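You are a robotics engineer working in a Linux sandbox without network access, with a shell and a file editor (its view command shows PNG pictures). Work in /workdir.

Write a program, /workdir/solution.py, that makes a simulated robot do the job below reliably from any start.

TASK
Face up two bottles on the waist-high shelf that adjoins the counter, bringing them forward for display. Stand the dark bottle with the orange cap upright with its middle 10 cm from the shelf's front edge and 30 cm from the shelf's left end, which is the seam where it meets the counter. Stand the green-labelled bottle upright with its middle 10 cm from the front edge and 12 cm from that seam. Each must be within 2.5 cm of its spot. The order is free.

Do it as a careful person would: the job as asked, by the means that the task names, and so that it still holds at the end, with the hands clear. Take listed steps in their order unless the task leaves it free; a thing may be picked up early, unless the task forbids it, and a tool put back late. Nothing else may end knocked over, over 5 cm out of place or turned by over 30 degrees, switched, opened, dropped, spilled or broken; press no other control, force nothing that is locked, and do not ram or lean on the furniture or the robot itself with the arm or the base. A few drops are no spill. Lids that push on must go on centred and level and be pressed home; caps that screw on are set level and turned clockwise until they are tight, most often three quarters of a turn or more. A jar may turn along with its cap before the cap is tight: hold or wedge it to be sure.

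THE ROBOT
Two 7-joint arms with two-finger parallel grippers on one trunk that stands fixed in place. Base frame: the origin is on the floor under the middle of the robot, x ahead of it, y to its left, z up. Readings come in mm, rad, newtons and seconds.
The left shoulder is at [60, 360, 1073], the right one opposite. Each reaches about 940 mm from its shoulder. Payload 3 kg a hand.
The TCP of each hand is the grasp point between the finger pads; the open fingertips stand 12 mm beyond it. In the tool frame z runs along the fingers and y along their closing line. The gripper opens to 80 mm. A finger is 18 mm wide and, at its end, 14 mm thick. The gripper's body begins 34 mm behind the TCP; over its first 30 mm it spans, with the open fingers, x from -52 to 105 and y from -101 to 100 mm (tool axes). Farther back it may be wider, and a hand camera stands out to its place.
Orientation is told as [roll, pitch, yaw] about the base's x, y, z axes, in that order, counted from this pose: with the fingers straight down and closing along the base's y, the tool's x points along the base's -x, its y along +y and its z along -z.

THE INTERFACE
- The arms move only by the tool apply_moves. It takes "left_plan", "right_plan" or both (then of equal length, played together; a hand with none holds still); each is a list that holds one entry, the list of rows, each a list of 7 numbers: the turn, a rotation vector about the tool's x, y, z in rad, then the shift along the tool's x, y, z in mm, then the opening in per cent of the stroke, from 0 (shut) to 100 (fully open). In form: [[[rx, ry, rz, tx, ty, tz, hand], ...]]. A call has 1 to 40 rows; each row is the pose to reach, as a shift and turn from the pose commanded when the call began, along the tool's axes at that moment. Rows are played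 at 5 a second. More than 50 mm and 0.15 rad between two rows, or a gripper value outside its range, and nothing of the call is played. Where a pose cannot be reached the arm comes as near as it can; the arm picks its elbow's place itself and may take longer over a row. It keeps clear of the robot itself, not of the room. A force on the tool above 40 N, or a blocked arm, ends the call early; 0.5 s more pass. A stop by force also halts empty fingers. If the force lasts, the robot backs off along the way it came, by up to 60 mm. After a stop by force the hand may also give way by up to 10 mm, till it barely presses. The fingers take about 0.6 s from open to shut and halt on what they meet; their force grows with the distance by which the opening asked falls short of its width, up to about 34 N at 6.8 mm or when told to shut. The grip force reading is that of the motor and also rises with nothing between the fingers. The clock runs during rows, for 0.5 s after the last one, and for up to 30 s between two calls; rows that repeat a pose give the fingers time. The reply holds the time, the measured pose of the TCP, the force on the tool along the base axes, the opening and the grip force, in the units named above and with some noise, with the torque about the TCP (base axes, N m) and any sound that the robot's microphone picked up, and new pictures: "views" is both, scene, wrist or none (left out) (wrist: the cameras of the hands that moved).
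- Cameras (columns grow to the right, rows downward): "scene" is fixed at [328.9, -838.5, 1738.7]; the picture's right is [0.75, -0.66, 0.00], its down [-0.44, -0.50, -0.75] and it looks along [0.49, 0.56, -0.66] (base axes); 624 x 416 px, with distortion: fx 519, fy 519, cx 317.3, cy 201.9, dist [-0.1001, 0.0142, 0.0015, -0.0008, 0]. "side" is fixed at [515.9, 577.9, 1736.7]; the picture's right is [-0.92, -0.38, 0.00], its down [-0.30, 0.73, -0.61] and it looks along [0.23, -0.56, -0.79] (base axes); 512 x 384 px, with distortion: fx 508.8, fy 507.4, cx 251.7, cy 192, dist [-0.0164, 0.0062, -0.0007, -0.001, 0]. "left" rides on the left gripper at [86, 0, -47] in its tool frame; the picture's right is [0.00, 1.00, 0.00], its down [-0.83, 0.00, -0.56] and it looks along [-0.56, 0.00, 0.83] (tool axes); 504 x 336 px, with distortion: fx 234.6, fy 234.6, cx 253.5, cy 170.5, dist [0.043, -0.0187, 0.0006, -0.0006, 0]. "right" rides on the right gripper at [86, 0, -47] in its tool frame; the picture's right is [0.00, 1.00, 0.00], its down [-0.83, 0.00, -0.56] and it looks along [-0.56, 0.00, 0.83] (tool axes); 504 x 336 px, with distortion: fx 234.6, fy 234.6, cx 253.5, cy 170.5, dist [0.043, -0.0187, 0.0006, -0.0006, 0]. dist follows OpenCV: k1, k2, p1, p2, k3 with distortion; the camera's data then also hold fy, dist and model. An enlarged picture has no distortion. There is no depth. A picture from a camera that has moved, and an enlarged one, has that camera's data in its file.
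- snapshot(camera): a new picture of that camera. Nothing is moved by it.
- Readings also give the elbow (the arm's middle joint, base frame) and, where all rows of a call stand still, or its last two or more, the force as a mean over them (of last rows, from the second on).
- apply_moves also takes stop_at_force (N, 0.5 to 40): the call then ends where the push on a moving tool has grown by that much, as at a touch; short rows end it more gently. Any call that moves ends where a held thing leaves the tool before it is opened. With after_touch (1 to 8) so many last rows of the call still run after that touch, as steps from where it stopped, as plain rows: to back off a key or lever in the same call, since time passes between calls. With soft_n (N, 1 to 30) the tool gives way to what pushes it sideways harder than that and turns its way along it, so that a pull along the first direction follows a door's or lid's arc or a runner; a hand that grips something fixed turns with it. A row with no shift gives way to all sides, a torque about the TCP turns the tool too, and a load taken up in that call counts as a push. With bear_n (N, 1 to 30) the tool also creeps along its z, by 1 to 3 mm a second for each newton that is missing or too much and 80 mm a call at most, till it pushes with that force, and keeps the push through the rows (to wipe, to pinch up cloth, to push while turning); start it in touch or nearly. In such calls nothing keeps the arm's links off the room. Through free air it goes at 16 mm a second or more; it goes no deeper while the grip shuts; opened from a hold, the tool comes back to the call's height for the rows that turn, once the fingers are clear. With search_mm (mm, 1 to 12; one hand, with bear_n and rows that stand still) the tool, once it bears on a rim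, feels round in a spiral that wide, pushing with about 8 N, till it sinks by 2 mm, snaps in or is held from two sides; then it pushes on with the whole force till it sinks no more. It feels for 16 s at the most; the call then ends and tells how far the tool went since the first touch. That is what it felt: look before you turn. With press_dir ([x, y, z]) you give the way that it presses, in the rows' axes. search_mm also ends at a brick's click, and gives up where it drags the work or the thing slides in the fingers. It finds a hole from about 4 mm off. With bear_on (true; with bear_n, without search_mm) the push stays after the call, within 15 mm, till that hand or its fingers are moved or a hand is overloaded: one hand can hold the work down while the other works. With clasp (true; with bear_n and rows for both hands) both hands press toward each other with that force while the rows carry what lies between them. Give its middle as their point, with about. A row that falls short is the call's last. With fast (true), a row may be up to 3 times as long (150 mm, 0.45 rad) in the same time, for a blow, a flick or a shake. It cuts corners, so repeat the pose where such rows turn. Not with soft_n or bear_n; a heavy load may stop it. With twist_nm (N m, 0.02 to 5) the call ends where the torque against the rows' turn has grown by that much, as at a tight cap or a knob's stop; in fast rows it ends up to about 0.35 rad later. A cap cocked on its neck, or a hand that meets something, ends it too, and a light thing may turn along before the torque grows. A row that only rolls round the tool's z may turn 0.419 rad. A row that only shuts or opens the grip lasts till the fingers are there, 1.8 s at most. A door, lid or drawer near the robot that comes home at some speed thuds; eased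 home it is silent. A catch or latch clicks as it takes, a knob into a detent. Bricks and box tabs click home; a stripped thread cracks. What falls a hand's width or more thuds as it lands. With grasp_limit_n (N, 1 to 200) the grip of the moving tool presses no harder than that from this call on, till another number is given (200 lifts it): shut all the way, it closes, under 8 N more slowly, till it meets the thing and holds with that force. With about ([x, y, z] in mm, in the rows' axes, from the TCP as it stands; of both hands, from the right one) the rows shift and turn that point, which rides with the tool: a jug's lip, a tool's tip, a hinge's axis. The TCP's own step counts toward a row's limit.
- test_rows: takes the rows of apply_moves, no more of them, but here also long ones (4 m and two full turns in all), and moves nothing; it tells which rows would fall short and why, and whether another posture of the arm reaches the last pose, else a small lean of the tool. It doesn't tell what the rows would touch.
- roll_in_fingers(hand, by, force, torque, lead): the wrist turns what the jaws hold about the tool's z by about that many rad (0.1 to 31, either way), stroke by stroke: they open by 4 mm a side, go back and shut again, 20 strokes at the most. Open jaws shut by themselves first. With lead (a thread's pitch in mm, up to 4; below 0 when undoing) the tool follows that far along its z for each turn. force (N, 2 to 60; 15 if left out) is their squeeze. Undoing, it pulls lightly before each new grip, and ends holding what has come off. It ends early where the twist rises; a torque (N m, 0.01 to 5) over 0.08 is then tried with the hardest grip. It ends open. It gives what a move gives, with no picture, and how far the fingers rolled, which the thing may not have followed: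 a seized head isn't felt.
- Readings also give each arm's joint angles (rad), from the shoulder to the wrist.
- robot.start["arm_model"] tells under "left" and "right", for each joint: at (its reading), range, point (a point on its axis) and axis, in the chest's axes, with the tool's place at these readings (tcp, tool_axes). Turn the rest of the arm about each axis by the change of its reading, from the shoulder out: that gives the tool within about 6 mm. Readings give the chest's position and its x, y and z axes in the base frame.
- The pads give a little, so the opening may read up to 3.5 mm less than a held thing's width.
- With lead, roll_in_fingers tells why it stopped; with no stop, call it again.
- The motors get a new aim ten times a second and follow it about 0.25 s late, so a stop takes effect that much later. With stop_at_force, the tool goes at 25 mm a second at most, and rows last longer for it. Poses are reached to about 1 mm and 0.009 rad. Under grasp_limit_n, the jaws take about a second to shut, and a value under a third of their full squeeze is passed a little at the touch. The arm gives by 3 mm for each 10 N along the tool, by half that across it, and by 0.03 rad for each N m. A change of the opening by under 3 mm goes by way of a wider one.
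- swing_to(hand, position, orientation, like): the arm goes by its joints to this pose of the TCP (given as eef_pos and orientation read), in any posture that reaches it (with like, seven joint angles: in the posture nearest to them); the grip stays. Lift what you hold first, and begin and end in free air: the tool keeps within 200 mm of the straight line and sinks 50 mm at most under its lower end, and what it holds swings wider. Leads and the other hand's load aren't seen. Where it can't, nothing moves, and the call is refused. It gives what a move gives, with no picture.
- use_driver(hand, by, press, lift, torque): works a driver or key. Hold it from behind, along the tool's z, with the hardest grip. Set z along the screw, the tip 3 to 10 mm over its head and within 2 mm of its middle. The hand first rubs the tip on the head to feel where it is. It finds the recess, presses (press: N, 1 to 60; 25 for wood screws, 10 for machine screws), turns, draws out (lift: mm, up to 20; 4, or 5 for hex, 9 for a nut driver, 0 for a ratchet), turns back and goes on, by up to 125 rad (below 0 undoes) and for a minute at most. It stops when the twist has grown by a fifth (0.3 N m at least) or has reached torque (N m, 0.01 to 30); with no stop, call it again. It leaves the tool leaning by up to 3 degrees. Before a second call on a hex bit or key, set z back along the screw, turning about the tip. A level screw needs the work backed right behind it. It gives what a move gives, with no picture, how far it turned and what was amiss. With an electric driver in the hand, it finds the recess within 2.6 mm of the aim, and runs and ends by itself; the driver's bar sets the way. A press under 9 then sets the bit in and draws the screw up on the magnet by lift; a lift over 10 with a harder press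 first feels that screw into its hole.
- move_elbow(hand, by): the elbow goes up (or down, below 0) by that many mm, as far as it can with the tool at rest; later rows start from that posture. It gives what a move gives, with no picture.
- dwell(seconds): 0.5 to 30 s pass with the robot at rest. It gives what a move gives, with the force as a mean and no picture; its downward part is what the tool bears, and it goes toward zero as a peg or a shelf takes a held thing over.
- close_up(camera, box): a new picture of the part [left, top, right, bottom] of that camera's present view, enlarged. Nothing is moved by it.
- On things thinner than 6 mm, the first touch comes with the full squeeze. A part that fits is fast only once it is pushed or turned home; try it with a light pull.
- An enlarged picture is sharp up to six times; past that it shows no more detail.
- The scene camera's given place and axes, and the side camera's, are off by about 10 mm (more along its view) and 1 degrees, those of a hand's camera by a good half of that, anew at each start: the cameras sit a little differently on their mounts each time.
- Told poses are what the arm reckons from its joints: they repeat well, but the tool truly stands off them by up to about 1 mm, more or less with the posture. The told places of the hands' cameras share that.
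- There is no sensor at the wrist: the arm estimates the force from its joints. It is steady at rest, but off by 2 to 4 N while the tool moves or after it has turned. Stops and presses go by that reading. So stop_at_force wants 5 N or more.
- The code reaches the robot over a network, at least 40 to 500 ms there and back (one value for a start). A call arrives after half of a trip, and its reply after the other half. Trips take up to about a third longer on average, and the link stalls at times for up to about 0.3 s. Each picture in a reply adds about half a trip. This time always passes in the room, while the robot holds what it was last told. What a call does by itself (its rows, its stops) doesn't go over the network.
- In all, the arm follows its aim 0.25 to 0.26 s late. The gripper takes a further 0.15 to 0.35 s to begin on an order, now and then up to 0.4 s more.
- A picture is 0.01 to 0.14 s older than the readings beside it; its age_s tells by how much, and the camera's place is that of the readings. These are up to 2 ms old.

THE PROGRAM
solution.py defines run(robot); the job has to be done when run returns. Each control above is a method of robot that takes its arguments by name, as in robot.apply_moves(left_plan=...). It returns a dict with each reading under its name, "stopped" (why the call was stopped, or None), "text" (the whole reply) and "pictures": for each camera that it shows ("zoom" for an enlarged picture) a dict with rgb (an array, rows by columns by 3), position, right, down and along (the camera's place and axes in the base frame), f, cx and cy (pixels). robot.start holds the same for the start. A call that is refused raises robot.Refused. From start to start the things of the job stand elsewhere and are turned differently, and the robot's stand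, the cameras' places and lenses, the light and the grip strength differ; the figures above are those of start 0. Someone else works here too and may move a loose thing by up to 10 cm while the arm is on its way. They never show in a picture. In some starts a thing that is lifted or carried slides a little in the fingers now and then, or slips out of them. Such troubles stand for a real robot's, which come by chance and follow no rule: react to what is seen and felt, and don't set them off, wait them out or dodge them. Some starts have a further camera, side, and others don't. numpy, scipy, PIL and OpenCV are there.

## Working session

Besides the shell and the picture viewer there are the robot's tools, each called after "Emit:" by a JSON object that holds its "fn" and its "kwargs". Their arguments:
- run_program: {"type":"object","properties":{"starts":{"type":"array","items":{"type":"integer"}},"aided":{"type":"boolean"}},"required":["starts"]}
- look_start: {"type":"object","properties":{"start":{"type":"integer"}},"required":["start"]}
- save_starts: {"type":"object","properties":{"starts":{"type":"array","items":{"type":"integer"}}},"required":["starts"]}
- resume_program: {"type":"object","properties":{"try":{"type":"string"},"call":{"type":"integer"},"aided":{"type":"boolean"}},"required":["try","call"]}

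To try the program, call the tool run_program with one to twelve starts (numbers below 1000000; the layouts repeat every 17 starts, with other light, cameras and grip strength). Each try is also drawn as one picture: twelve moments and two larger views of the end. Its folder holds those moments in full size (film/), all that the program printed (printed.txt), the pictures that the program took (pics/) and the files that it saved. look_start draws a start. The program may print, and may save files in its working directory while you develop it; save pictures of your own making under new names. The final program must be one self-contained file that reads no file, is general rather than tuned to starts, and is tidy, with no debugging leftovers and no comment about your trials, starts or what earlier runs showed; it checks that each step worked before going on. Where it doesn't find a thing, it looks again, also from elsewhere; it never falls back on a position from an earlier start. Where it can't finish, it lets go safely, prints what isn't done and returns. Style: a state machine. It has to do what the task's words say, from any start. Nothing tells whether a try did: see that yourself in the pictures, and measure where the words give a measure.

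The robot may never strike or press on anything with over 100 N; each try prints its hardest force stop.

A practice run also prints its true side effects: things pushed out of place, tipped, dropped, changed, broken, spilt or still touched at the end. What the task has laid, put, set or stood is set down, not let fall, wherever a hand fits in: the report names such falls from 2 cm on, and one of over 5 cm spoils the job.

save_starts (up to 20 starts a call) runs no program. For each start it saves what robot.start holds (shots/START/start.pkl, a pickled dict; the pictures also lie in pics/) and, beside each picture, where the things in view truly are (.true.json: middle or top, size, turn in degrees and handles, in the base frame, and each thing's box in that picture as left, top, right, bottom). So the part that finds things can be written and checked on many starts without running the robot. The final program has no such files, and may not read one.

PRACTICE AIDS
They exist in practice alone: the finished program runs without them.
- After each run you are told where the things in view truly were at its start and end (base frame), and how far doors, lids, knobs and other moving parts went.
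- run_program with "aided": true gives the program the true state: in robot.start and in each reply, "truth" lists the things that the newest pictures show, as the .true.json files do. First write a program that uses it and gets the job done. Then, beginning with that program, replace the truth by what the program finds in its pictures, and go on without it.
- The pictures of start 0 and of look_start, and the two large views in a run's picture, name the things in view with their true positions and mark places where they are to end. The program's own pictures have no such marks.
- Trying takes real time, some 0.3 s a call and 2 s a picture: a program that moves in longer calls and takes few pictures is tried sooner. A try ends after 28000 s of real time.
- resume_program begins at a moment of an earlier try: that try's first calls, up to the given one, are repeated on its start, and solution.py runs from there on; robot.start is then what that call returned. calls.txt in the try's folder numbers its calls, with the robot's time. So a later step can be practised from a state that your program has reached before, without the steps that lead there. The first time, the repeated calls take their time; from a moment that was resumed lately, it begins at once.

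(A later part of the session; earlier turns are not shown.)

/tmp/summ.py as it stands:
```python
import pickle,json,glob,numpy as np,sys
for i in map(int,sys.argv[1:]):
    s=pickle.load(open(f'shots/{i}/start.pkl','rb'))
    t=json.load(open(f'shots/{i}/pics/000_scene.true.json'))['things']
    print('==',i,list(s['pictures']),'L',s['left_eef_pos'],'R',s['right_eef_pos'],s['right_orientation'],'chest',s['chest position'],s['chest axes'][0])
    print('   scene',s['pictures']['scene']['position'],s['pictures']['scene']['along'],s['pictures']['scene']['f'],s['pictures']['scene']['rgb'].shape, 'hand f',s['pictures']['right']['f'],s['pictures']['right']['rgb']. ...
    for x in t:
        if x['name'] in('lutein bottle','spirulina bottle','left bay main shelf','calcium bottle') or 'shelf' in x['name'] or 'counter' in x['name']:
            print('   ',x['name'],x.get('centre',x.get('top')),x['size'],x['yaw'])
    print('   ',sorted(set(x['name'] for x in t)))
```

```bash
cd /workdir; cat dev/main.py
```

```text
"""Bring two bottles forward on a shop shelf.

A hand camera finds the shelf's front edge, the seam and the bottles. Each bottle is taken by its cap,
carried low over the board, set down by touch and then looked at again.

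Lengths are in mm and in the robot's base frame unless a name says otherwise.
"""
from dataclasses import dataclass
from enum import Enum, auto
from itertools import product

import cv2
import numpy as np
from scipy.optimize import least_squares
from scipy.spatial.transform import Rotation

UP = np.array([0.0, 0.0, 1.0])
SHELF_HEIGHT = 930.0
SHELF_DEPTH = 300.0
WORK_SPAN = (-250, 700)  # the stretch of counter and shelf that matters, counted from the seam
HEADROOM = 410.0         # from the shelf up to the lip of the next one
STRIP_INSET = 5.0        # a dark strip runs this far behind the front edge
BODY_RADIUS = 26.0
CAP_RADIUS = 20.5
ABOVE_LABEL = 36.0      # a bottle's shoulder and cap


@dataclass(frozen=True)
class Product:
    """A kind of bottle. It is known by one coloured band: its cap or its label."""
    name: str
    spot: tuple         # from the front edge, from the seam
    hues: tuple         # of the band, in degrees
    saturation: float   # the least that counts
    tint: tuple         # weights of red, green and blue that bring the band out
    band_radius: float
    band_heights: tuple
    cap_heights: tuple


PRODUCTS = (
    Product("dark bottle with the orange cap", (100.0, 300.0), (16, 32), 0.25, (1, 0, -1),
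            20.1, (88.0, 101.0), (88.0, 101.0)),
    Product("green-labelled bottle", (100.0, 120.0), (115, 166), 0.17, (-1, 1, 0),
            25.3, (4.8, 59.7), (74.0, 92.0)),
)

# Points of an open finger's pad on its outline in the hand camera (tool frame).
PAD_TIP = np.array([0.0, 49.0, 16.4])
PAD_BULGE = np.array([-11.2, 42.3, 14.1])


# ---------------------------------------------------------------- seeing

class View:
    """A white-balanced picture with its geometry, corrected for the camera's mount."""

    def __init__(self, picture, mount=(0.0, 0.0, 0.0, 0.0)):
        self.picture = picture
        self.lens = np.array([[picture["f"], 0, picture["cx"]],
                              [0, picture.get("fy", picture["f"]), picture["cy"]],
                              [0, 0, 1]], float)
        self.distortion = np.array(picture.get("dist", np.zeros(5)), float)
        rgb = np.asarray(picture["rgb"], np.float32)
        self.rgb = rgb / np.maximum(np.median(rgb.reshape(-1, 3), axis=0), 1)
        self.grey = self.rgb.mean(axis=2)
        self.hsv = cv2.cvtColor(cv2.GaussianBlur(self.rgb, (0, 0), 1.0), cv2.COLOR_RGB2HSV)
        self.remount(mount)

    def remount(self, mount):
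        """Shift the camera along its own axes (mount[:3]) and roll it (mount[3])."""
        axes = np.array([self.picture[key] for key in ("right", "down", "along")], float)
        self.position = np.asarray(self.picture["position"]) + np.asarray(mount[:3]) @ axes
        self.axes = Rotation.from_euler("z", mount[3]).as_matrix() @ axes

    def rays(self, pixels):
        pixels = np.asarray(pixels, float).reshape(-1, 1, 2)
        flat = cv2.undistortPoints(pixels, self.lens, self.distortion)[:, 0]
        return np.column_stack([flat, np.ones(len(flat))]) @ self.axes

    def pixels(self, points):
        """Where points show; those far outside the field of view come out off the picture."""
        local = (np.asarray(points) - self.position) @ self.axes.T
        x, y = np.moveaxis(np.clip(local[..., :2] / np.maximum(local[..., 2:], 1), -1.4, 1.4), -1, 0)
        k1, k2, p1, p2, k3 = self.distortion
        r2 = x * x + y * y
        gain = 1 + r2 * (k1 + r2 * (k2 + r2 * k3))
        bent = np.stack([x * gain + 2 * p1 * x * y + p2 * (r2 + 2 * x * x),
                         y * gain + 2 * p2 * x * y + p1 * (r2 + 2 * y * y)], axis=-1)
        return bent * self.lens.diagonal()[:2] + self.lens[:2, 2]

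    def sample(self, image, points):
        """The image's values at a grid of points, NaN where it doesn't show them."""
        return cv2.remap(image.astype(np.float32), self.pixels(points).astype(np.float32), None,
                         cv2.INTER_LINEAR, borderValue=np.nan)

    def detail(self):
        """Print and edges, without the shading."""
        return cv2.GaussianBlur(self.grey + 0.2, (0, 0), 1) / cv2.GaussianBlur(self.grey + 0.2, (0, 0), 3)

    def coloured(self, hues=(0, 360), saturation=0.25):
        hue, strength, value = cv2.split(self.hsv)
        return (hue >= hues[0]) & (hue <= hues[1]) & (strength > saturation) & (strength * value > 0.07)


def disc(size):
    return cv2.getStructuringElement(cv2.MORPH_ELLIPSE, (size, size))


def morph(mask, operation, size):
    return cv2.morphologyEx(mask.astype(np.uint8), operation, disc(size)) > 0


def blobs(mask, least_area):
    """The mask's connected parts, the largest first."""
    count, labels, stats, _ = cv2.connectedComponentsWithStats(mask.astype(np.uint8))
    areas = stats[:, cv2.CC_STAT_AREA]
    return [labels == i for i in sorted(range(1, count), key=lambda i: -areas[i]) if areas[i] >= least_area]


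def pad_marks(view, tip, side):
    """The pixels of a dark pad's tip edge and of its inner bulge, or None. tip: where it is expected."""
    rows, columns = np.indices(view.grey.shape)
    window = (abs(columns - tip[0] - 15 * side) < 90) & (rows > tip[1] - 50)
    dark = morph(view.grey < 0.58 * np.percentile(view.grey[window], 70), cv2.MORPH_OPEN, 9)
    pads = blobs(dark & window, 500)
    if not pads:
        return None
    top = rows[pads[0]].min()
    pad = pads[0] & (rows < top + 35)
    edge = pad & (rows == top + 3)
    inward = np.where(pad, -side * columns, -np.inf)
    bulge = inward == inward.max()
    if not (15 < edge.sum() < 65 and 800 < pad.sum() < 3000):
        return None
    middle = int(columns[edge].mean())
    return np.array([[middle, pad[:, middle - 5:middle + 6].argmax(axis=0).mean() - 0.5],
                     [columns[bulge].mean(), rows[bulge].mean()]])


def find_mount(picture, position, axes):
    """How a hand camera is off its told place, from where it shows the open fingers; and the misfit in pixels."""
    view = View(picture)
    points = np.array([[position + axes @ (mark * [1, side, 1]) for mark in (PAD_TIP, PAD_BULGE)]
                       for side in (-1, 1)])
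    marks = [pad_marks(view, view.pixels(pad[0]), side) for pad, side in zip(points, (-1, 1))]
    if any(mark is None for mark in marks):
        return np.zeros(4), np.inf

    def misses(mount):
        view.remount(mount)
        return np.ravel((view.pixels(points) - marks) * [[0.2, 1], [1, 0.2]])

    fit = least_squares(misses, np.zeros(4), x_scale=[1, 1, 1, 0.01])
    misfit = abs(fit.fun).max()
    if misfit > 2 or np.linalg.norm(fit.x[:3]) > 35 or abs(fit.x[3]) > 0.03:
        return np.zeros(4), np.inf
    return fit.x, misfit


def band_outline(view, kind, blob):
    """The outline of a coloured patch at half its colour's strength, with the print on it filled in, in pixels."""
    tint = cv2.GaussianBlur(view.rgb @ np.float32(kind.tint), (0, 0), 0.6)
    tint = np.where(morph(blob, cv2.MORPH_DILATE, 7), tint / np.median(tint[blob]), 0)
    tint = cv2.morphologyEx(tint, cv2.MORPH_CLOSE, disc(7))
    fine = cv2.resize(tint, None, fx=3, fy=3, interpolation=cv2.INTER_LINEAR) > 0.5
    contours, _ = cv2.findContours(fine.astype(np.uint8), cv2.RETR_EXTERNAL, cv2.CHAIN_APPROX_NONE)
    return (np.concatenate(contours)[::3, 0] - 1) / 3


def fit_bottle(view, kind, outline):
    """Fit a standing bottle to its band's outline. Gives its foot and the share of the band's rim found."""
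    rays = view.rays(outline)
    bearings = np.arctan2(rays[:, 1], rays[:, 0])
    slopes = rays[:, 2] / np.hypot(rays[:, 0], rays[:, 1])
    radius, focal = kind.band_radius, view.lens[0, 0]
    low, high = np.array(kind.band_heights) + SHELF_HEIGHT - view.position[2]
    is_cap = kind.band_heights == kind.cap_heights

    def rim(distance, rise, off):
        """The slopes of the band's lower and upper edge at these angles off its middle."""
        chord = np.sqrt(np.maximum(radius ** 2 - (distance * np.sin(off)) ** 2, 0))
        near, far = distance * np.cos(off) - chord, distance * np.cos(off) + chord
        return (low + rise) / near, (high + rise) / (far if is_cap and high + rise < 0 else near)

    def misses(guess):
        bearing, distance, rise, blur = guess
        off, half = bearings - bearing, np.arcsin(radius / distance)
        bottom, top = rim(distance, rise, np.clip(off, -half, half))
        outside = focal * np.max([abs(off) - half, slopes - top, bottom - slopes], axis=0) - blur
        return np.append(outside, np.repeat([rise / (1 + 0.012 * distance), 2 * blur], len(outside) // 6))

    distance = np.clip(radius / np.sin(max(np.ptp(bearings), 0.01) / 2), 50, 1400)
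    rise = (slopes.min() + slopes.max()) / 2 * distance - (low + high) / 2
    guess = [(bearings.min() + bearings.max()) / 2, distance, rise, 0]
    for loss in ("soft_l1", "cauchy"):
        guess = least_squares(misses, guess, loss=loss, f_scale=0.7, x_scale=[0.01, 5, 2, 0.5], max_nfev=40,
                              bounds=([-4, 40, -np.inf, -2], [4, 1500, np.inf, 2])).x
    bearing, distance, rise, _ = guess

    off = np.linspace(-1, 1, 12) * np.arcsin(radius / distance)
    grid = np.stack(np.broadcast_arrays(bearing + off, np.linspace(*rim(distance, rise, off), 12)), axis=-1)
    border = np.concatenate([grid[0, 1:-1], grid[-1, 1:-1], grid[1:-1, 0], grid[1:-1, -1]])
    gaps = focal * np.linalg.norm(border[:, None] - np.column_stack([bearings, slopes]), axis=2).min(axis=1)
    foot = np.append((view.position + distance * heading(bearing))[:2], SHELF_HEIGHT + rise)
    return foot, np.mean(gaps < 1.6 + 0.04 * focal * radius / distance)


def find_bottle(view, shelf, kind):
    """The foot of that bottle, if the view shows it standing on the shelf or beside it; else None."""
    mask = morph(morph(view.coloured(kind.hues, kind.saturation), cv2.MORPH_OPEN, 3), cv2.MORPH_CLOSE, 7)
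    for blob in blobs(mask, 50)[:6]:
        foot, share = fit_bottle(view, kind, band_outline(view, kind, blob))
        if share > 0.8 and abs(foot[2] - SHELF_HEIGHT) < 10 and shelf.covers(foot):
            return np.append(foot[:2], SHELF_HEIGHT)
    return None


def slide_between(before, after, point):
    """By about how many mm a held thing has shifted between two views from the hand. point: where it was."""
    corner = np.maximum(before.pixels(point) - (40, 90), 0).astype(int)
    patch = before.detail()[corner[1]:corner[1] + 180, corner[0]:corner[0] + 80]
    _, _, _, found = cv2.minMaxLoc(cv2.matchTemplate(after.detail(), patch, cv2.TM_CCOEFF_NORMED))
    distance = np.linalg.norm(point - before.position) - BODY_RADIUS
    return np.linalg.norm(found - corner) * distance / before.lens[0, 0]


def heading(yaw):
    return np.array([np.cos(yaw), np.sin(yaw), 0.0])


@dataclass
class Shelf:
    """The corner where the seam meets the front edge, and the way into the shelf."""
    corner: np.ndarray
    yaw: float

    def point(self, depth, along, height=0.0):
        """The place so far behind the front edge, right of the seam and above the board."""
        return (self.corner + np.multiply.outer(depth, heading(self.yaw))
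                + np.multiply.outer(along, heading(self.yaw - np.pi / 2)) + np.multiply.outer(height, UP))

    def grid(self, depths, alongs):
        return self.point(*np.meshgrid(depths, alongs, indexing="ij"))

    def depth(self, points):
        return (points - self.corner) @ heading(self.yaw)

    def along(self, points):
        return (points - self.corner) @ heading(self.yaw - np.pi / 2)

    def covers(self, point):
        return 0 < self.depth(point) < SHELF_DEPTH + 15 and WORK_SPAN[0] < self.along(point) < WORK_SPAN[1]


def dark_line(plan, axis, reach):
    """By what share each cell of a plan is darker than both cells that far from it along the axis."""
    flanks = np.minimum(np.roll(plan, reach, axis), np.roll(plan, -reach, axis))
    return np.nan_to_num(1 - plan / np.maximum(flanks, 0.3)) * (flanks > 0.3)


def share_ahead(mask, axis, first, last):
    """The share of set cells among those from first to last cells further along the axis."""
    total = np.cumsum(mask, axis)
    index = np.arange(mask.shape[axis])
    return (total.take(index + last, axis, mode="clip") - total.take(index + first, axis, mode="clip")) / (last - first)


def find_shelf(view):
    """Find, in a plan of the board's plane, where the front strip ends at the seam; or None."""
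    best, shelf = 0.55, None
    for yaw in np.radians(np.arange(-12, 13, 2)):
        frame = Shelf(np.append(view.position[:2], SHELF_HEIGHT), yaw)
        ground = frame.grid(np.arange(0, 700, 2), np.arange(-450, 450, 2))
        plan = view.sample(cv2.GaussianBlur(view.grey, (0, 0), 0.6), ground)
        strip = morph(dark_line(plan, 0, 4) > 0.15, cv2.MORPH_DILATE, 3)
        seam = morph(dark_line(plan, 1, 3) > 0.08, cv2.MORPH_DILATE, 3)
        front = share_ahead(strip, 1, 5, 100)
        rival = share_ahead(front > 0.8, 0, 8, 80) > 0
        score = front * (1 - share_ahead(strip, 1, -25, -5)) * share_ahead(seam, 0, 8, 100) * ~rival
        score = cv2.blur(score, (3, 3))
        if score.max() > best:
            best, shelf = score.max(), Shelf(ground[np.unravel_index(score.argmax(), score.shape)], yaw)
    return shelf and refine_shelf(view, shelf)


def refine_shelf(view, shelf):
    """Set the corner and the direction by the darkest course of the strip and of the seam."""
    across, course = np.arange(-12, 12.1, 0.5), np.arange(20, 220, 2.0)

    def darkest(plan):
        return across[cv2.GaussianBlur(np.nan_to_num(plan, nan=1), (0, 0), 3).argmin(axis=0)]

    strip = darkest(view.sample(view.grey, shelf.grid(across, course)))
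    seam = darkest(view.sample(view.grey, shelf.grid(course, across)).T)
    depth, along, turn = least_squares(
        lambda fit: np.concatenate([fit[0] + fit[2] * course - strip, fit[1] - fit[2] * course - seam]),
        [np.median(strip), np.median(seam), 0], loss="cauchy", x_scale=[1, 1, 0.01]).x
    return Shelf(shelf.point(depth - STRIP_INSET, along), shelf.yaw + turn)


def bottle_points(kind, foot):
    """Points on a standing bottle's surface."""
    ring = np.array([heading(angle) for angle in np.linspace(0, 2 * np.pi, 16, endpoint=False)])
    neck, top = kind.cap_heights
    levels = [(BODY_RADIUS, 0), (BODY_RADIUS, 35), (BODY_RADIUS, neck - 12), (CAP_RADIUS, top)]
    return np.concatenate([foot + radius * ring + height * UP for radius, height in levels])


def find_goods(view, shelf, bottles):
    """Points round the other goods on the shelf and on the counter beside it, known by their labels."""
    labels = (view.coloured() & (view.hsv[..., 2] < 1.1)).astype(np.uint8)
    for kind, foot in bottles.items():
        hull = cv2.convexHull(view.pixels(bottle_points(kind, foot)).astype(np.int32))
< truncated lines 316-460 >
...y=lambda entry: entry[0])

    def plan(self, arms, near=None):
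        """The best plan, or None where the bottle is out of reach. near: a grip to keep to, if it will do."""
        best = None
        for cost, arm, grip in self.grips(arms, near):
            if best and cost >= best.cost:
                break
            carry, carry_room = self.roomiest(
                self.carries(arm, grip),
                lambda way: min(self.hand_room(way + [shifted(way[-1], up=-LIFT)]), self.bottle_room([grip] + way)))
            steepness, entry_room = self.roomiest((1.0, 2.0), lambda steep: min(
                self.hand_room([*(shifted(end, back, up * steep) for back, up in LOOKOUTS), end])
                for end in (grip, shifted(carry[-1], up=-LIFT))))
            room = min(carry_room, entry_room)
            cost += 1.5 * (AMPLE_ROOM - room) + 6 * max(4 - room, 0)
            if not best or cost < best.cost:
                best = Plan(self.kind, arm.hand, grip, steepness, carry, room, cost)
        return best


# ---------------------------------------------------------------- moving

OPEN, AJAR, SHUT = 100, 75, 0
TOUCH = 6.0     # newtons


class Arm:
    """One arm. It keeps the pose last commanded, from which the robot counts its rows."""

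    def __init__(self, robot, hand):
        self.robot, self.hand = robot, hand
        self.reply = robot.start
        joint = robot.start["arm_model"][hand]["point"][1]
        self.shoulder = np.array(robot.start["chest position"]) + joint @ np.array(robot.start["chest axes"])
        self.commanded = self.measured()
        self.opening = OPEN
        self.mount = None

    def reading(self, name):
        return np.array(self.reply[f"{self.hand}_{name}"])

    def measured(self):
        turn = Rotation.from_euler("xyz", self.reading("orientation"))
        return self.reading("eef_pos"), turn.as_matrix() @ FINGERS_DOWN

    def pose(self):
        position, axes = self.commanded
        yaw = np.arctan2(-axes[0, 1], axes[1, 1])
        return make_pose(position, yaw, np.arctan2(-axes[2, 2], axes[:, 2] @ heading(yaw)))

    def play(self, rows, **options):
        """Tells whether the rows were taken and ran without a stop."""
        try:
            self.reply = self.robot.apply_moves(**{f"{self.hand}_plan": [rows]}, **options)
        except self.robot.Refused:
            return False
        if self.reply["stopped"]:
            self.commanded = self.measured()
        return not self.reply["stopped"]

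    def move(self, pose, speed=150.0, **options):
        """Go straight to the pose, easing in and out. Tells whether the hand got there."""
        (position, axes), goal_axes = self.commanded, tool_axes(pose)
        turn = Rotation.from_matrix(axes.T @ goal_axes).as_rotvec()
        shift = axes.T @ (pose[:3] - position)
        count = min(int(max(np.linalg.norm(shift) * 5 / speed, np.linalg.norm(turn) / 0.09)) + 2, 40)
        shares = (1 - np.cos(np.linspace(0, np.pi, count + 1)[1:])) / 2
        if not self.play([[*(share * np.append(turn, shift)).tolist(), self.opening] for share in shares], **options):
            return False
        position, axes = self.measured()
        miss = max(np.linalg.norm(position - pose[:3]), 100 * Rotation.from_matrix(axes.T @ goal_axes).magnitude())
        self.commanded = (pose[:3], goal_axes) if miss < 2 else (position, axes)
        return miss < 4.5

    def travel(self, pose):
        """Go to a pose in free air, with a second go if the hand fell short without meeting anything."""
        return self.move(pose) or (not self.reply["stopped"] and self.move(pose))

    def set_fingers(self, opening):
        self.opening = opening
        self.play([[0, 0, 0, 0, 0, 0, opening]] * 2)

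    def holds_cap(self):
        return abs(self.reading("grip_width") - 2 * CAP_RADIUS) < 4.5

    def picture(self):
        return self.robot.snapshot(camera=self.hand)["pictures"][self.hand]

    def look(self):
        return View(self.picture(), self.mount)

    def calibrate(self, poses):
        """Find the camera's true mount, trying these poses until the fingers stand out clearly."""
        fits = []
        for pose in poses:
            self.travel(pose)
            fits.append(find_mount(self.picture(), *self.measured()))
            if fits[-1][1] < 0.6:
                break
        self.mount, _ = min(fits, key=lambda fit: fit[1])


# ---------------------------------------------------------------- the job

PARKING = {"left": make_pose([440, 380, 1190], 0, np.radians(80)),
           "right": make_pose([440, -420, 1190], 0, np.radians(80))}
SEARCH_PLACES = ((540, 140, 1150), (540, 20, 1150), (540, 280, 1150), (480, 80, 1180), (570, 200, 1150),
                 (520, -100, 1150), (520, 400, 1170))
# Places from which the shelf is surveyed: behind its front edge, right of the seam, above the board.
SURVEY_PLACES = {"left": ((-50, 150, 200), (-50, 40, 215), (-70, 250, 215), (-110, 120, 240)),
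                 "right": ((-50, 300, 200), (-50, 400, 215), (-70, 220, 215), (-110, 330, 240))}
SURVEY_DIP = np.radians(62)     # the camera sees the whole board
WALL_DIP = np.radians(54)       # it sees the fingers against the bare back wall
NEAR_ENOUGH = 10.0              # a bottle farther than this from its spot is set anew
TOLERANCE = 25.0                # what the job allows
SURVEY_ERROR = 14.0             # by how much a sighting from afar may be off
MOVED = 40.0                    # two sightings this far apart: the bottle has been moved
LEAST_ROOM = -5.0               # the boxes round the hand are larger than the hand by about this
STAGE = 80.0                    # the longest carry between two looks at the held bottle
MOST_SLIDE = 7.0                # a bottle that slides farther in the fingers is set down and taken anew
MOST_TRIES = 12                 # for each bottle
MOST_IMPASSES = 4               # surveys that show no way to go on


class State(Enum):
    PARK = auto()
    FIND_SHELF = auto()
    SURVEY = auto()
    CHOOSE = auto()
    APPROACH = auto()
    GRIP = auto()
    LIFT = auto()
    CARRY = auto()
    SET_DOWN = auto()
    RELEASE = auto()
    BACK_OFF = auto()
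    WITHDRAW = auto()
    FINISH = auto()
    END = auto()


class Job:
    """The state machine: each state is a method that does its step, checks it and names the next state."""

    def __init__(self, robot):
        self.arms = {hand: Arm(robot, hand) for hand in PARKING}
        self.arm = self.arms["left"]
        self.shelf = None
        self.bottles = {}
        self.seen_close = dict.fromkeys(PRODUCTS)
        self.goods = np.empty((0, 3))
        self.plan = None
        self.grip_view = None
        self.tries = dict.fromkeys(PRODUCTS, 0)
        self.impasses = 0

    def run(self):
        state = State.PARK
        while state is not State.END:
            state = getattr(self, state.name.lower())()

    def use(self, hand):
        """Work with this hand from now on, with its camera calibrated and the other hand out of its way."""
        if hand != self.arm.hand:
            self.arm.travel(PARKING[self.arm.hand])
            self.arm = self.arms[hand]
        if self.arm.mount is None:
            self.arm.calibrate(self.survey_pose(place, WALL_DIP) for place in SURVEY_PLACES[hand])

    def survey_pose(self, place, dip=SURVEY_DIP):
        return make_pose(self.shelf.point(*place), self.shelf.yaw, dip)

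    def survey_views(self, hands):
        """Views of the shelf from one place after the other."""
        for hand in hands:
            self.use(hand)
            for place in np.roll(SURVEY_PLACES[hand], -self.impasses, axis=0):
                self.arm.travel(self.survey_pose(place))
                yield self.arm.look()

    def sightings(self, view):
        return {kind: foot for kind in PRODUCTS if (foot := find_bottle(view, self.shelf, kind)) is not None}

    def unplaced(self, limit):
        """The bottles that aren't known to stand within this distance of their spots."""
        return [kind for kind in PRODUCTS if kind not in self.bottles
                or np.linalg.norm(self.bottles[kind] - self.shelf.point(*kind.spot)) > limit]

    def make_plan(self, kind, arms, near=None):
        plan = Planner(self.shelf, kind, self.bottles, self.goods).plan(arms, near)
        return plan if plan and plan.room > LEAST_ROOM else None

    def held_fast(self):
        """Whether the bottle still sits in the fingers as it was taken."""
        middle = self.bottles[self.plan.kind] + 0.6 * self.plan.kind.cap_heights[1] * UP
        return self.arm.holds_cap() and slide_between(self.grip_view, self.arm.look(), middle) < MOST_SLIDE

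    def park(self):
        """Draw the left hand back from the furniture and put the right one aside."""
        pose = self.arm.pose()
        clear = (self.arm.travel(shifted(pose, back=max(pose[0] - SEARCH_PLACES[0][0], 0)))
                 and self.arms["right"].travel(PARKING["right"]))
        return State.FIND_SHELF if clear else State.FINISH

    def find_shelf(self):
        """Find the seam and the front edge from afar, then measure them from close by."""
        for place in SEARCH_PLACES:
            self.arm.travel(make_pose(place, 0, SURVEY_DIP))
            self.shelf = find_shelf(View(self.arm.picture()))
            for view in self.survey_views(["left"] if self.shelf else []):
                shelf = find_shelf(view)
                if shelf and np.linalg.norm(shelf.corner - self.shelf.corner) < 45:
                    self.shelf = shelf
                    return State.SURVEY
        return State.FINISH

    def survey(self):
        """See where the two bottles and their neighbours stand now. A close look that this bears out is kept."""
        self.bottles, views = {}, []
        for view in self.survey_views(["left", "right"]):
            views.append(view)
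            for kind, foot in self.sightings(view).items():
                close = self.seen_close[kind]
                borne_out = close is not None and np.linalg.norm(foot - close) < SURVEY_ERROR
                self.bottles.setdefault(kind, close if borne_out else foot)
            if len(self.bottles) == len(PRODUCTS):
                break
        self.goods = find_goods(views[0], self.shelf, self.bottles)
        return State.CHOOSE

    def choose(self):
        """Pick a bottle that is off its spot and has room round it. If none has, survey from another place."""
        wanted = [kind for kind in self.unplaced(NEAR_ENOUGH) if self.tries[kind] < MOST_TRIES]
        plans = [plan for kind in wanted if kind in self.bottles and (plan := self.make_plan(kind, self.arms.values()))]
        if not plans:
            self.impasses += 1
            return State.SURVEY if wanted and self.impasses < MOST_IMPASSES else State.FINISH
        self.plan = max(plans, key=lambda plan: min(plan.room, AMPLE_ROOM / 2))
        self.tries[self.plan.kind] += 1
        return State.APPROACH

    def approach(self):
        """Close in on the cap by stages, looking anew at each; begin afresh if a bottle has been moved."""
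        kind, hand = self.plan.kind, self.plan.hand
        if hand != self.arm.hand:
            self.use(hand)
            self.arm.travel(self.survey_pose(SURVEY_PLACES[hand][0], WALL_DIP))
        self.arm.opening = AJAR
        stage = 0
        for _ in range(3 * len(LOOKOUTS)):
            if not self.arm.move(self.plan.lookout(stage), 120 / (1 + 0.7 * stage)):
                break
            seen = self.sightings(self.arm.look())
            shifts = {other: np.linalg.norm(foot - self.bottles.setdefault(other, foot))
                      for other, foot in seen.items()}
            if kind not in seen or max(shifts.values()) > MOVED:
                break
            self.bottles[kind] = seen[kind]
            if not (plan := self.make_plan(kind, [self.arm], self.plan.grip)):
                break
            self.plan = plan
            if shifts[kind] < LOOKOUTS[stage][0] / 6:
                stage += 1
            if stage == len(LOOKOUTS):
                return State.GRIP
        return State.BACK_OFF

    def grip(self):
        """Put the fingers round the cap, close them and check by their width that they have it."""
        if not self.arm.move(self.plan.grip, 25, stop_at_force=1.5 * TOUCH):
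            return State.BACK_OFF
        self.arm.set_fingers(SHUT)
        self.grip_view = self.arm.look()
        return State.LIFT if self.arm.holds_cap() else State.RELEASE

    def lift(self):
        """Raise the bottle off the board and check that it has come along."""
        lifted = self.arm.move(self.plan.carry[0], 30, stop_at_force=3 * TOUCH)
        return State.CARRY if lifted and self.held_fast() else State.SET_DOWN

    def carry(self):
        """Take the bottle to its spot by stages; break off where it slides, drags or meets something."""
        for pose in along_path(self.plan.carry, STAGE)[1:]:
            if not (self.arm.move(pose, 30, stop_at_force=TOUCH) and self.held_fast()):
                break
        return State.SET_DOWN

    def set_down(self):
        """Lower the bottle to the height it was taken from, or until a second touch shows that the board has it."""
        while self.arm.holds_cap():
            pose = self.arm.pose()
            down = self.arm.move(shifted(pose, up=self.plan.grip[2] - 1 - pose[2]), 8, stop_at_force=TOUCH)
            if down or pose[2] - self.arm.pose()[2] < 1.5:
                break
        return State.RELEASE

    def release(self):
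        """Open the fingers till they are off the cap. Empty ones stay shut, as they might push the bottle over."""
        for opening in (AJAR, AJAR, OPEN):
            if 10 < self.arm.reading("grip_width") < 2 * BODY_RADIUS + 3:
                self.arm.set_fingers(opening)
        return State.BACK_OFF

    def back_off(self):
        """Take the fingers up and away from the bottle, and see from close by where it stands."""
        pose = self.arm.pose()
        rise = max(self.plan.lookout(1)[2] - pose[2], 0)
        for back, _ in reversed(LOOKOUTS[1:]):
            self.arm.move(shifted(pose, back, rise), 70)
        self.seen_close[self.plan.kind] = find_bottle(self.arm.look(), self.shelf, self.plan.kind)
        return State.WITHDRAW

    def withdraw(self):
        """Take the empty hand out of the shelf."""
        self.arm.opening = OPEN
        depth, _, height = SURVEY_PLACES[self.arm.hand][0]
        out = self.arm.travel(self.survey_pose((depth, max(self.shelf.along(self.arm.pose()[:3]), 40), height)))
        return State.SURVEY if out else State.FINISH

    def finish(self):
        """Clear the hands and say what is left undone."""
        self.arm.travel(PARKING[self.arm.hand])
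        for kind in self.unplaced(TOLERANCE):
            print(f"Not done: the {kind.name} was not seen standing on its spot.")
        return State.END


def run(robot):
    Job(robot).run()
```

```bash
cd /workdir; cat dev/build.sh dev/hook.py dev/summ.py; ls runs | tail -20
```

```text
#!/bin/bash
cd /workdir; cat dev/main.py dev/hook.py "$@" > solution.py; python3 -c "import ast;ast.parse(open('solution.py').read())"


# ---- development hook
import pickle as _pk, builtins as _b, time as _t
_LOG=[]
def _dbg(*a): _b.print(*a,file=open('dbg.txt','a'))
np.set_printoptions(precision=1,suppress=True,linewidth=200)
class _R:
    def __init__(s,r): s._r=r; s.start=r.start; s.Refused=r.Refused; s.state=''; _LOG.append(('start',r.start))
    def __getattr__(s,n):
        f=getattr(s._r,n)
        def g(**k):
            if n=='apply_moves' and s.state in('set_down',) and _PICS: k['views']='wrist'
            r=_tamper(s,f,n,k); _LOG.append((s.state+':'+n,r))
            if n=='apply_moves':
                h='left' if 'left_plan' in k else 'right'
                ex=[l for l in r['text'].split('\n') if not l.startswith(('left_','right_','time_s','chest','pictures')) and 'allow a turn' not in l]
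                _dbg('   ',r['time_s'],h[0],r[h+'_eef_pos'],'F',r[h+'_wrist_force'],'w',r[h+'_grip_width'],'elb',r[h+'_elbow'][2],*(['!!',ex] if ex else []))
            return r
        return g
_PICS=True
def _tamper(s,f,n,k): return f(**k)
def _wrap(name):
    f=getattr(Job,name)
    def g(self):
        self.arm.robot.state=name; t=_t.process_time(); r=f(self); p=self.plan
        x=''
        if name=='find_shelf': x=self.shelf and (self.shelf.corner,round(float(np.degrees(self.shelf.yaw)),2))
        if name in('survey','approach'): x={k.name[:4]:v for k,v in self.bottles.items()},len(self.goods)
        if name=='back_off': x=self.seen_close[p.kind]
        if name in('choose','approach') and p: x=(x,p.kind.name[:4],p.hand,p.grip*[1,1,1,57.3,57.3],p.steepness,len(p.carry),'room %.1f spare %.1f'%(p.room,spare_reach(self.arms[p.hand].shoulder,p.grip)))
        _dbg(name.upper(),'->',r.name,x,'cpu %.1f'%(_t.process_time()-t)); return r
    setattr(Job,name,g)
for _s in State:
    if hasattr(Job,_s.name.lower()): _wrap(_s.name.lower())
_sb=slide_between
def slide_between(*a):
    x=_sb(*a); _dbg('    slide %.1f'%x,'!!' if x>1.5 else ''); return x
_run=run
def run(robot):
    try: _run(_R(robot))
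    finally: _pk.dump(_LOG,open('log.pkl','wb'))
from common import *
import sys,re
for f in sorted(glob.glob(f'/workdir/runs/{sys.argv[1]}/dbg.txt')):
    T=open(f).read().split('\n'); st=[l.split(' ')[0] for l in T if '->' in l and l[0]!=' ']
    print(f.split('/')[-2],' '.join(s[:2] for s in st))
    prev=''
    for l in T:
        if '!!' in l: print('   ',prev[:24],l[:190])
        if '->' in l and l[0]!=' ': prev=l.split(' ')[2]
008_start124
008_start126
008_start132
009_start138
009_start139
009_start142
009_start144
009_start149
010_start2010
010_start2011
010_start2012
010_start2013
010_start2014
010_start2015
010_start2016
010_start2017
010_start2018
010_start2019
010_start2020
010_start2021
```

```bash
cd /workdir; sed -n 308,465p dev/main.py
```

```text
def find_goods(view, shelf, bottles):
    """Points round the other goods on the shelf and on the counter beside it, known by their labels."""
    labels = (view.coloured() & (view.hsv[..., 2] < 1.1)).astype(np.uint8)
    for kind, foot in bottles.items():
        hull = cv2.convexHull(view.pixels(bottle_points(kind, foot)).astype(np.int32))
        cv2.fillConvexPoly(labels, hull, 0)
        cv2.polylines(labels, [hull], True, 0, 4)
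    labels = morph(morph(labels, cv2.MORPH_OPEN, 5), cv2.MORPH_CLOSE, 9)
    ground = shelf.grid(np.arange(60, SHELF_DEPTH, 4), np.arange(*WORK_SPAN, 4))
    hits = [view.sample(labels, ground + height * UP) > 0.5 for height in range(8, 100, 4)]
    label_top = 6 + 4 * np.cumprod(hits, axis=0).sum(axis=0)
    points = [np.empty((0, 3))]
    for blob in blobs(label_top > 30, 20):
        contours, _ = cv2.findContours(blob.astype(np.uint8), cv2.RETR_EXTERNAL, cv2.CHAIN_APPROX_NONE)
        columns, rows = contours[0][::3, 0].T
        top = label_top[blob].max() + ABOVE_LABEL
        points += [ground[rows, columns] + height * UP for height in (top / 2, top)]
    return np.concatenate(points)


# ---------------------------------------------------------------- planning
# A pose is [x, y, z, yaw, dip]: the fingers point along yaw, dip below the level, and close levelly.
# The hand's camera then hangs under the hand and looks at what stands below the fingertips.

FINGERS_DOWN = np.diag([-1.0, 1.0, -1.0])
WRIST_BEHIND, WRIST_ASIDE = 207.0, 88.0     # from the TCP to the wrist joint
ARM_LENGTH = 718.0                          # from the shoulder to the wrist joint, stretched

# Boxes round the hand with its fingers ajar, as the least and greatest x, y and z in the tool frame.
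HAND_BOXES = np.array([
    [[-10, -46, -12], [10, 46, 12]],        # fingertips
    [[-11, -56, -34], [11, 56, -12]],       # fingers
    [[-21, -102, -60], [21, 102, -34]],     # palm
    [[-31, -104, -126], [31, 104, -60]],    # body
    [[-52, -15, -100], [-20, 15, -58]],     # box on its back
    [[30, -15, -100], [80, 15, -60]],       # camera's stalk
    [[76, -15, -72], [106, 15, -40]],       # camera
    [[-45, -70, -150], [70, 70, -105]],     # flange
    [[-45, -60, -295], [45, 60, -150]],     # last joint
    [[30, -120, -255], [140, 120, -165]],   # wrist
], float)
HAND_CORNERS = np.array([corner for box in HAND_BOXES for corner in product(*box.T)])

LOOKOUTS = ((125.0, 40.0), (60.0, 36.0), (28.0, 20.0))  # stops to look: before the grip, above it
LIFT = 15.0
AMPLE_ROOM = 14.0


def make_pose(position, yaw, dip):
    return np.array([*position, yaw, dip], float)


def shifted(pose, back=0.0, up=0.0):
    return make_pose(pose[:3] - back * heading(pose[3]) + up * UP, *pose[3:])


def tool_axes(pose):
    """The tool's axes as columns, for one pose or many."""
    angles = np.stack([pose[..., 4] - np.pi / 2, pose[..., 3]], axis=-1)
    return Rotation.from_euler("yz", angles).as_matrix() @ FINGERS_DOWN


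def along_path(poses, step=15.0):
    """These poses with others between them, at most a step apart."""
    legs = [np.linspace(a, b, int(np.linalg.norm((b - a)[:3]) / step) + 2)[1:] for a, b in zip(poses, poses[1:])]
    return np.concatenate([poses[:1], *legs])


def spare_reach(shoulder, pose):
    """By how much the arm could stretch further at this pose."""
    fingers = tool_axes(pose)[:, 2]
    to_shoulder = shoulder - (pose[:3] - WRIST_BEHIND * fingers)
    aside = np.linalg.norm(np.cross(to_shoulder, fingers))
    return ARM_LENGTH - np.hypot(to_shoulder @ fingers, aside - WRIST_ASIDE)


@dataclass
class Plan:
    """How one hand takes one bottle by its cap and carries it to its spot."""
    kind: Product
    hand: str
    grip: np.ndarray    # the pose in which the fingers close
    steepness: float    # of the way in and out
    carry: list         # poses from above the grip to above the spot
    room: float         # the least gap to anything else on the way
    cost: float

    def lookout(self, index, at=None):
        back, up = LOOKOUTS[index]
        return shifted(self.grip if at is None else at, back, up * self.steepness)


class Planner:
    """Picks the hand's direction and way for one bottle so that it is in reach and nothing is brushed."""

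    def __init__(self, shelf, kind, bottles, goods):
        self.shelf, self.kind, self.foot = shelf, kind, bottles[kind]
        self.things = np.concatenate(
            [goods] + [bottle_points(other, foot) for other, foot in bottles.items() if other != kind])
        lip = shelf.point(0.0, np.arange(0, 700, 40), HEADROOM)
        self.obstacles = np.concatenate([self.things, lip])

    def hand_room(self, poses):
        poses = along_path(poses)
        axes = tool_axes(poses)
        local = ((self.obstacles - poses[:, None, :3]) @ axes)[:, :, None]
        beyond = np.maximum(HAND_BOXES[:, 0] - local, local - HAND_BOXES[:, 1])
        gaps = np.linalg.norm(np.maximum(beyond, 0), axis=-1) + np.minimum(beyond.max(axis=-1), 0)
        corners = poses[:, None, :3] + HAND_CORNERS @ axes.transpose(0, 2, 1)
        return min(gaps.min(), SHELF_DEPTH - self.shelf.depth(corners).max(), corners[..., 2].min() - SHELF_HEIGHT)

    def bottle_room(self, poses):
        """The gap that the bottle, gripped in the first pose, keeps once it has left its place."""
        feet = along_path(poses, 10.0)[:, :2] - poses[0][:2] + self.foot[:2]
        gaps = np.linalg.norm(feet[:, None] - self.things[:, :2], axis=2).min(axis=1, initial=1e3) - BODY_RADIUS
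        return gaps.min() if gaps.min() < gaps[0] else np.inf

    def carries(self, arm, grip):
        """Ways to the spot: straight or, where the arm reaches, forward first or sideways first."""
        start = shifted(grip, back=LIFT / 3, up=LIFT)
        end = shifted(grip, up=LIFT) + make_pose(self.shelf.point(*self.kind.spot) - self.foot, 0, 0)
        inward = make_pose(heading(self.shelf.yaw), 0, 0)
        forward = ((end - start) @ inward) * inward
        bends = [bend for bend in (start + forward, end - 0.8 * forward) if spare_reach(arm.shoulder, bend) > 0]
        return [[start, end]] + [[start, bend, end] for bend in bends]

    def roomiest(self, options, room_of):
        """The first option with ample room, else the one with the most; and that room."""
        best = (None, -np.inf)
        for option in options:
            best = max(best, (option, min(room_of(option), AMPLE_ROOM)), key=lambda pair: pair[1])
            if best[1] >= AMPLE_ROOM:
                break
        return best

    def grips(self, arms, near):
        """Grips with what they cost in reach and posture, the cheapest first."""
        cap = self.foot + (np.mean(self.kind.cap_heights) + 1) * UP
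        grips = []
        for arm, turn, dip, short in product(arms, range(-40, 41, 5), range(22, 51, 4), (2.0, 8.0)):
            grip = shifted(make_pose(cap, self.shelf.yaw + np.radians(turn), np.radians(dip)), short)
            spare = spare_reach(arm.shoulder, grip)
            if spare > -20:
                bearing = np.arctan2(*(cap - arm.shoulder)[1::-1])
                cost = (20 * abs(grip[3] - 0.6 * bearing) + 0.2 * abs(dip - 46) + 2 * short
                        + 0.8 * max(12 - spare, 0) + 6 * max(2 - spare, 0))
                if near is not None:
                    cost += 15 * abs(grip - near)[3:].sum()
                grips.append((cost, arm, grip))
        return sorted(grips, key=lambda entry: entry[0])

    def plan(self, arms, near=None):
        """The best plan, or None where the bottle is out of reach. near: a grip to keep to, if it will do."""
        best = None
        for cost, arm, grip in self.grips(arms, near):
            if best and cost >= best.cost:
```

```bash
cd /workdir; dev/build.sh; cat dev/main.py dev/hook.py | cmp - solution.py && echo same
```

```text
same
```

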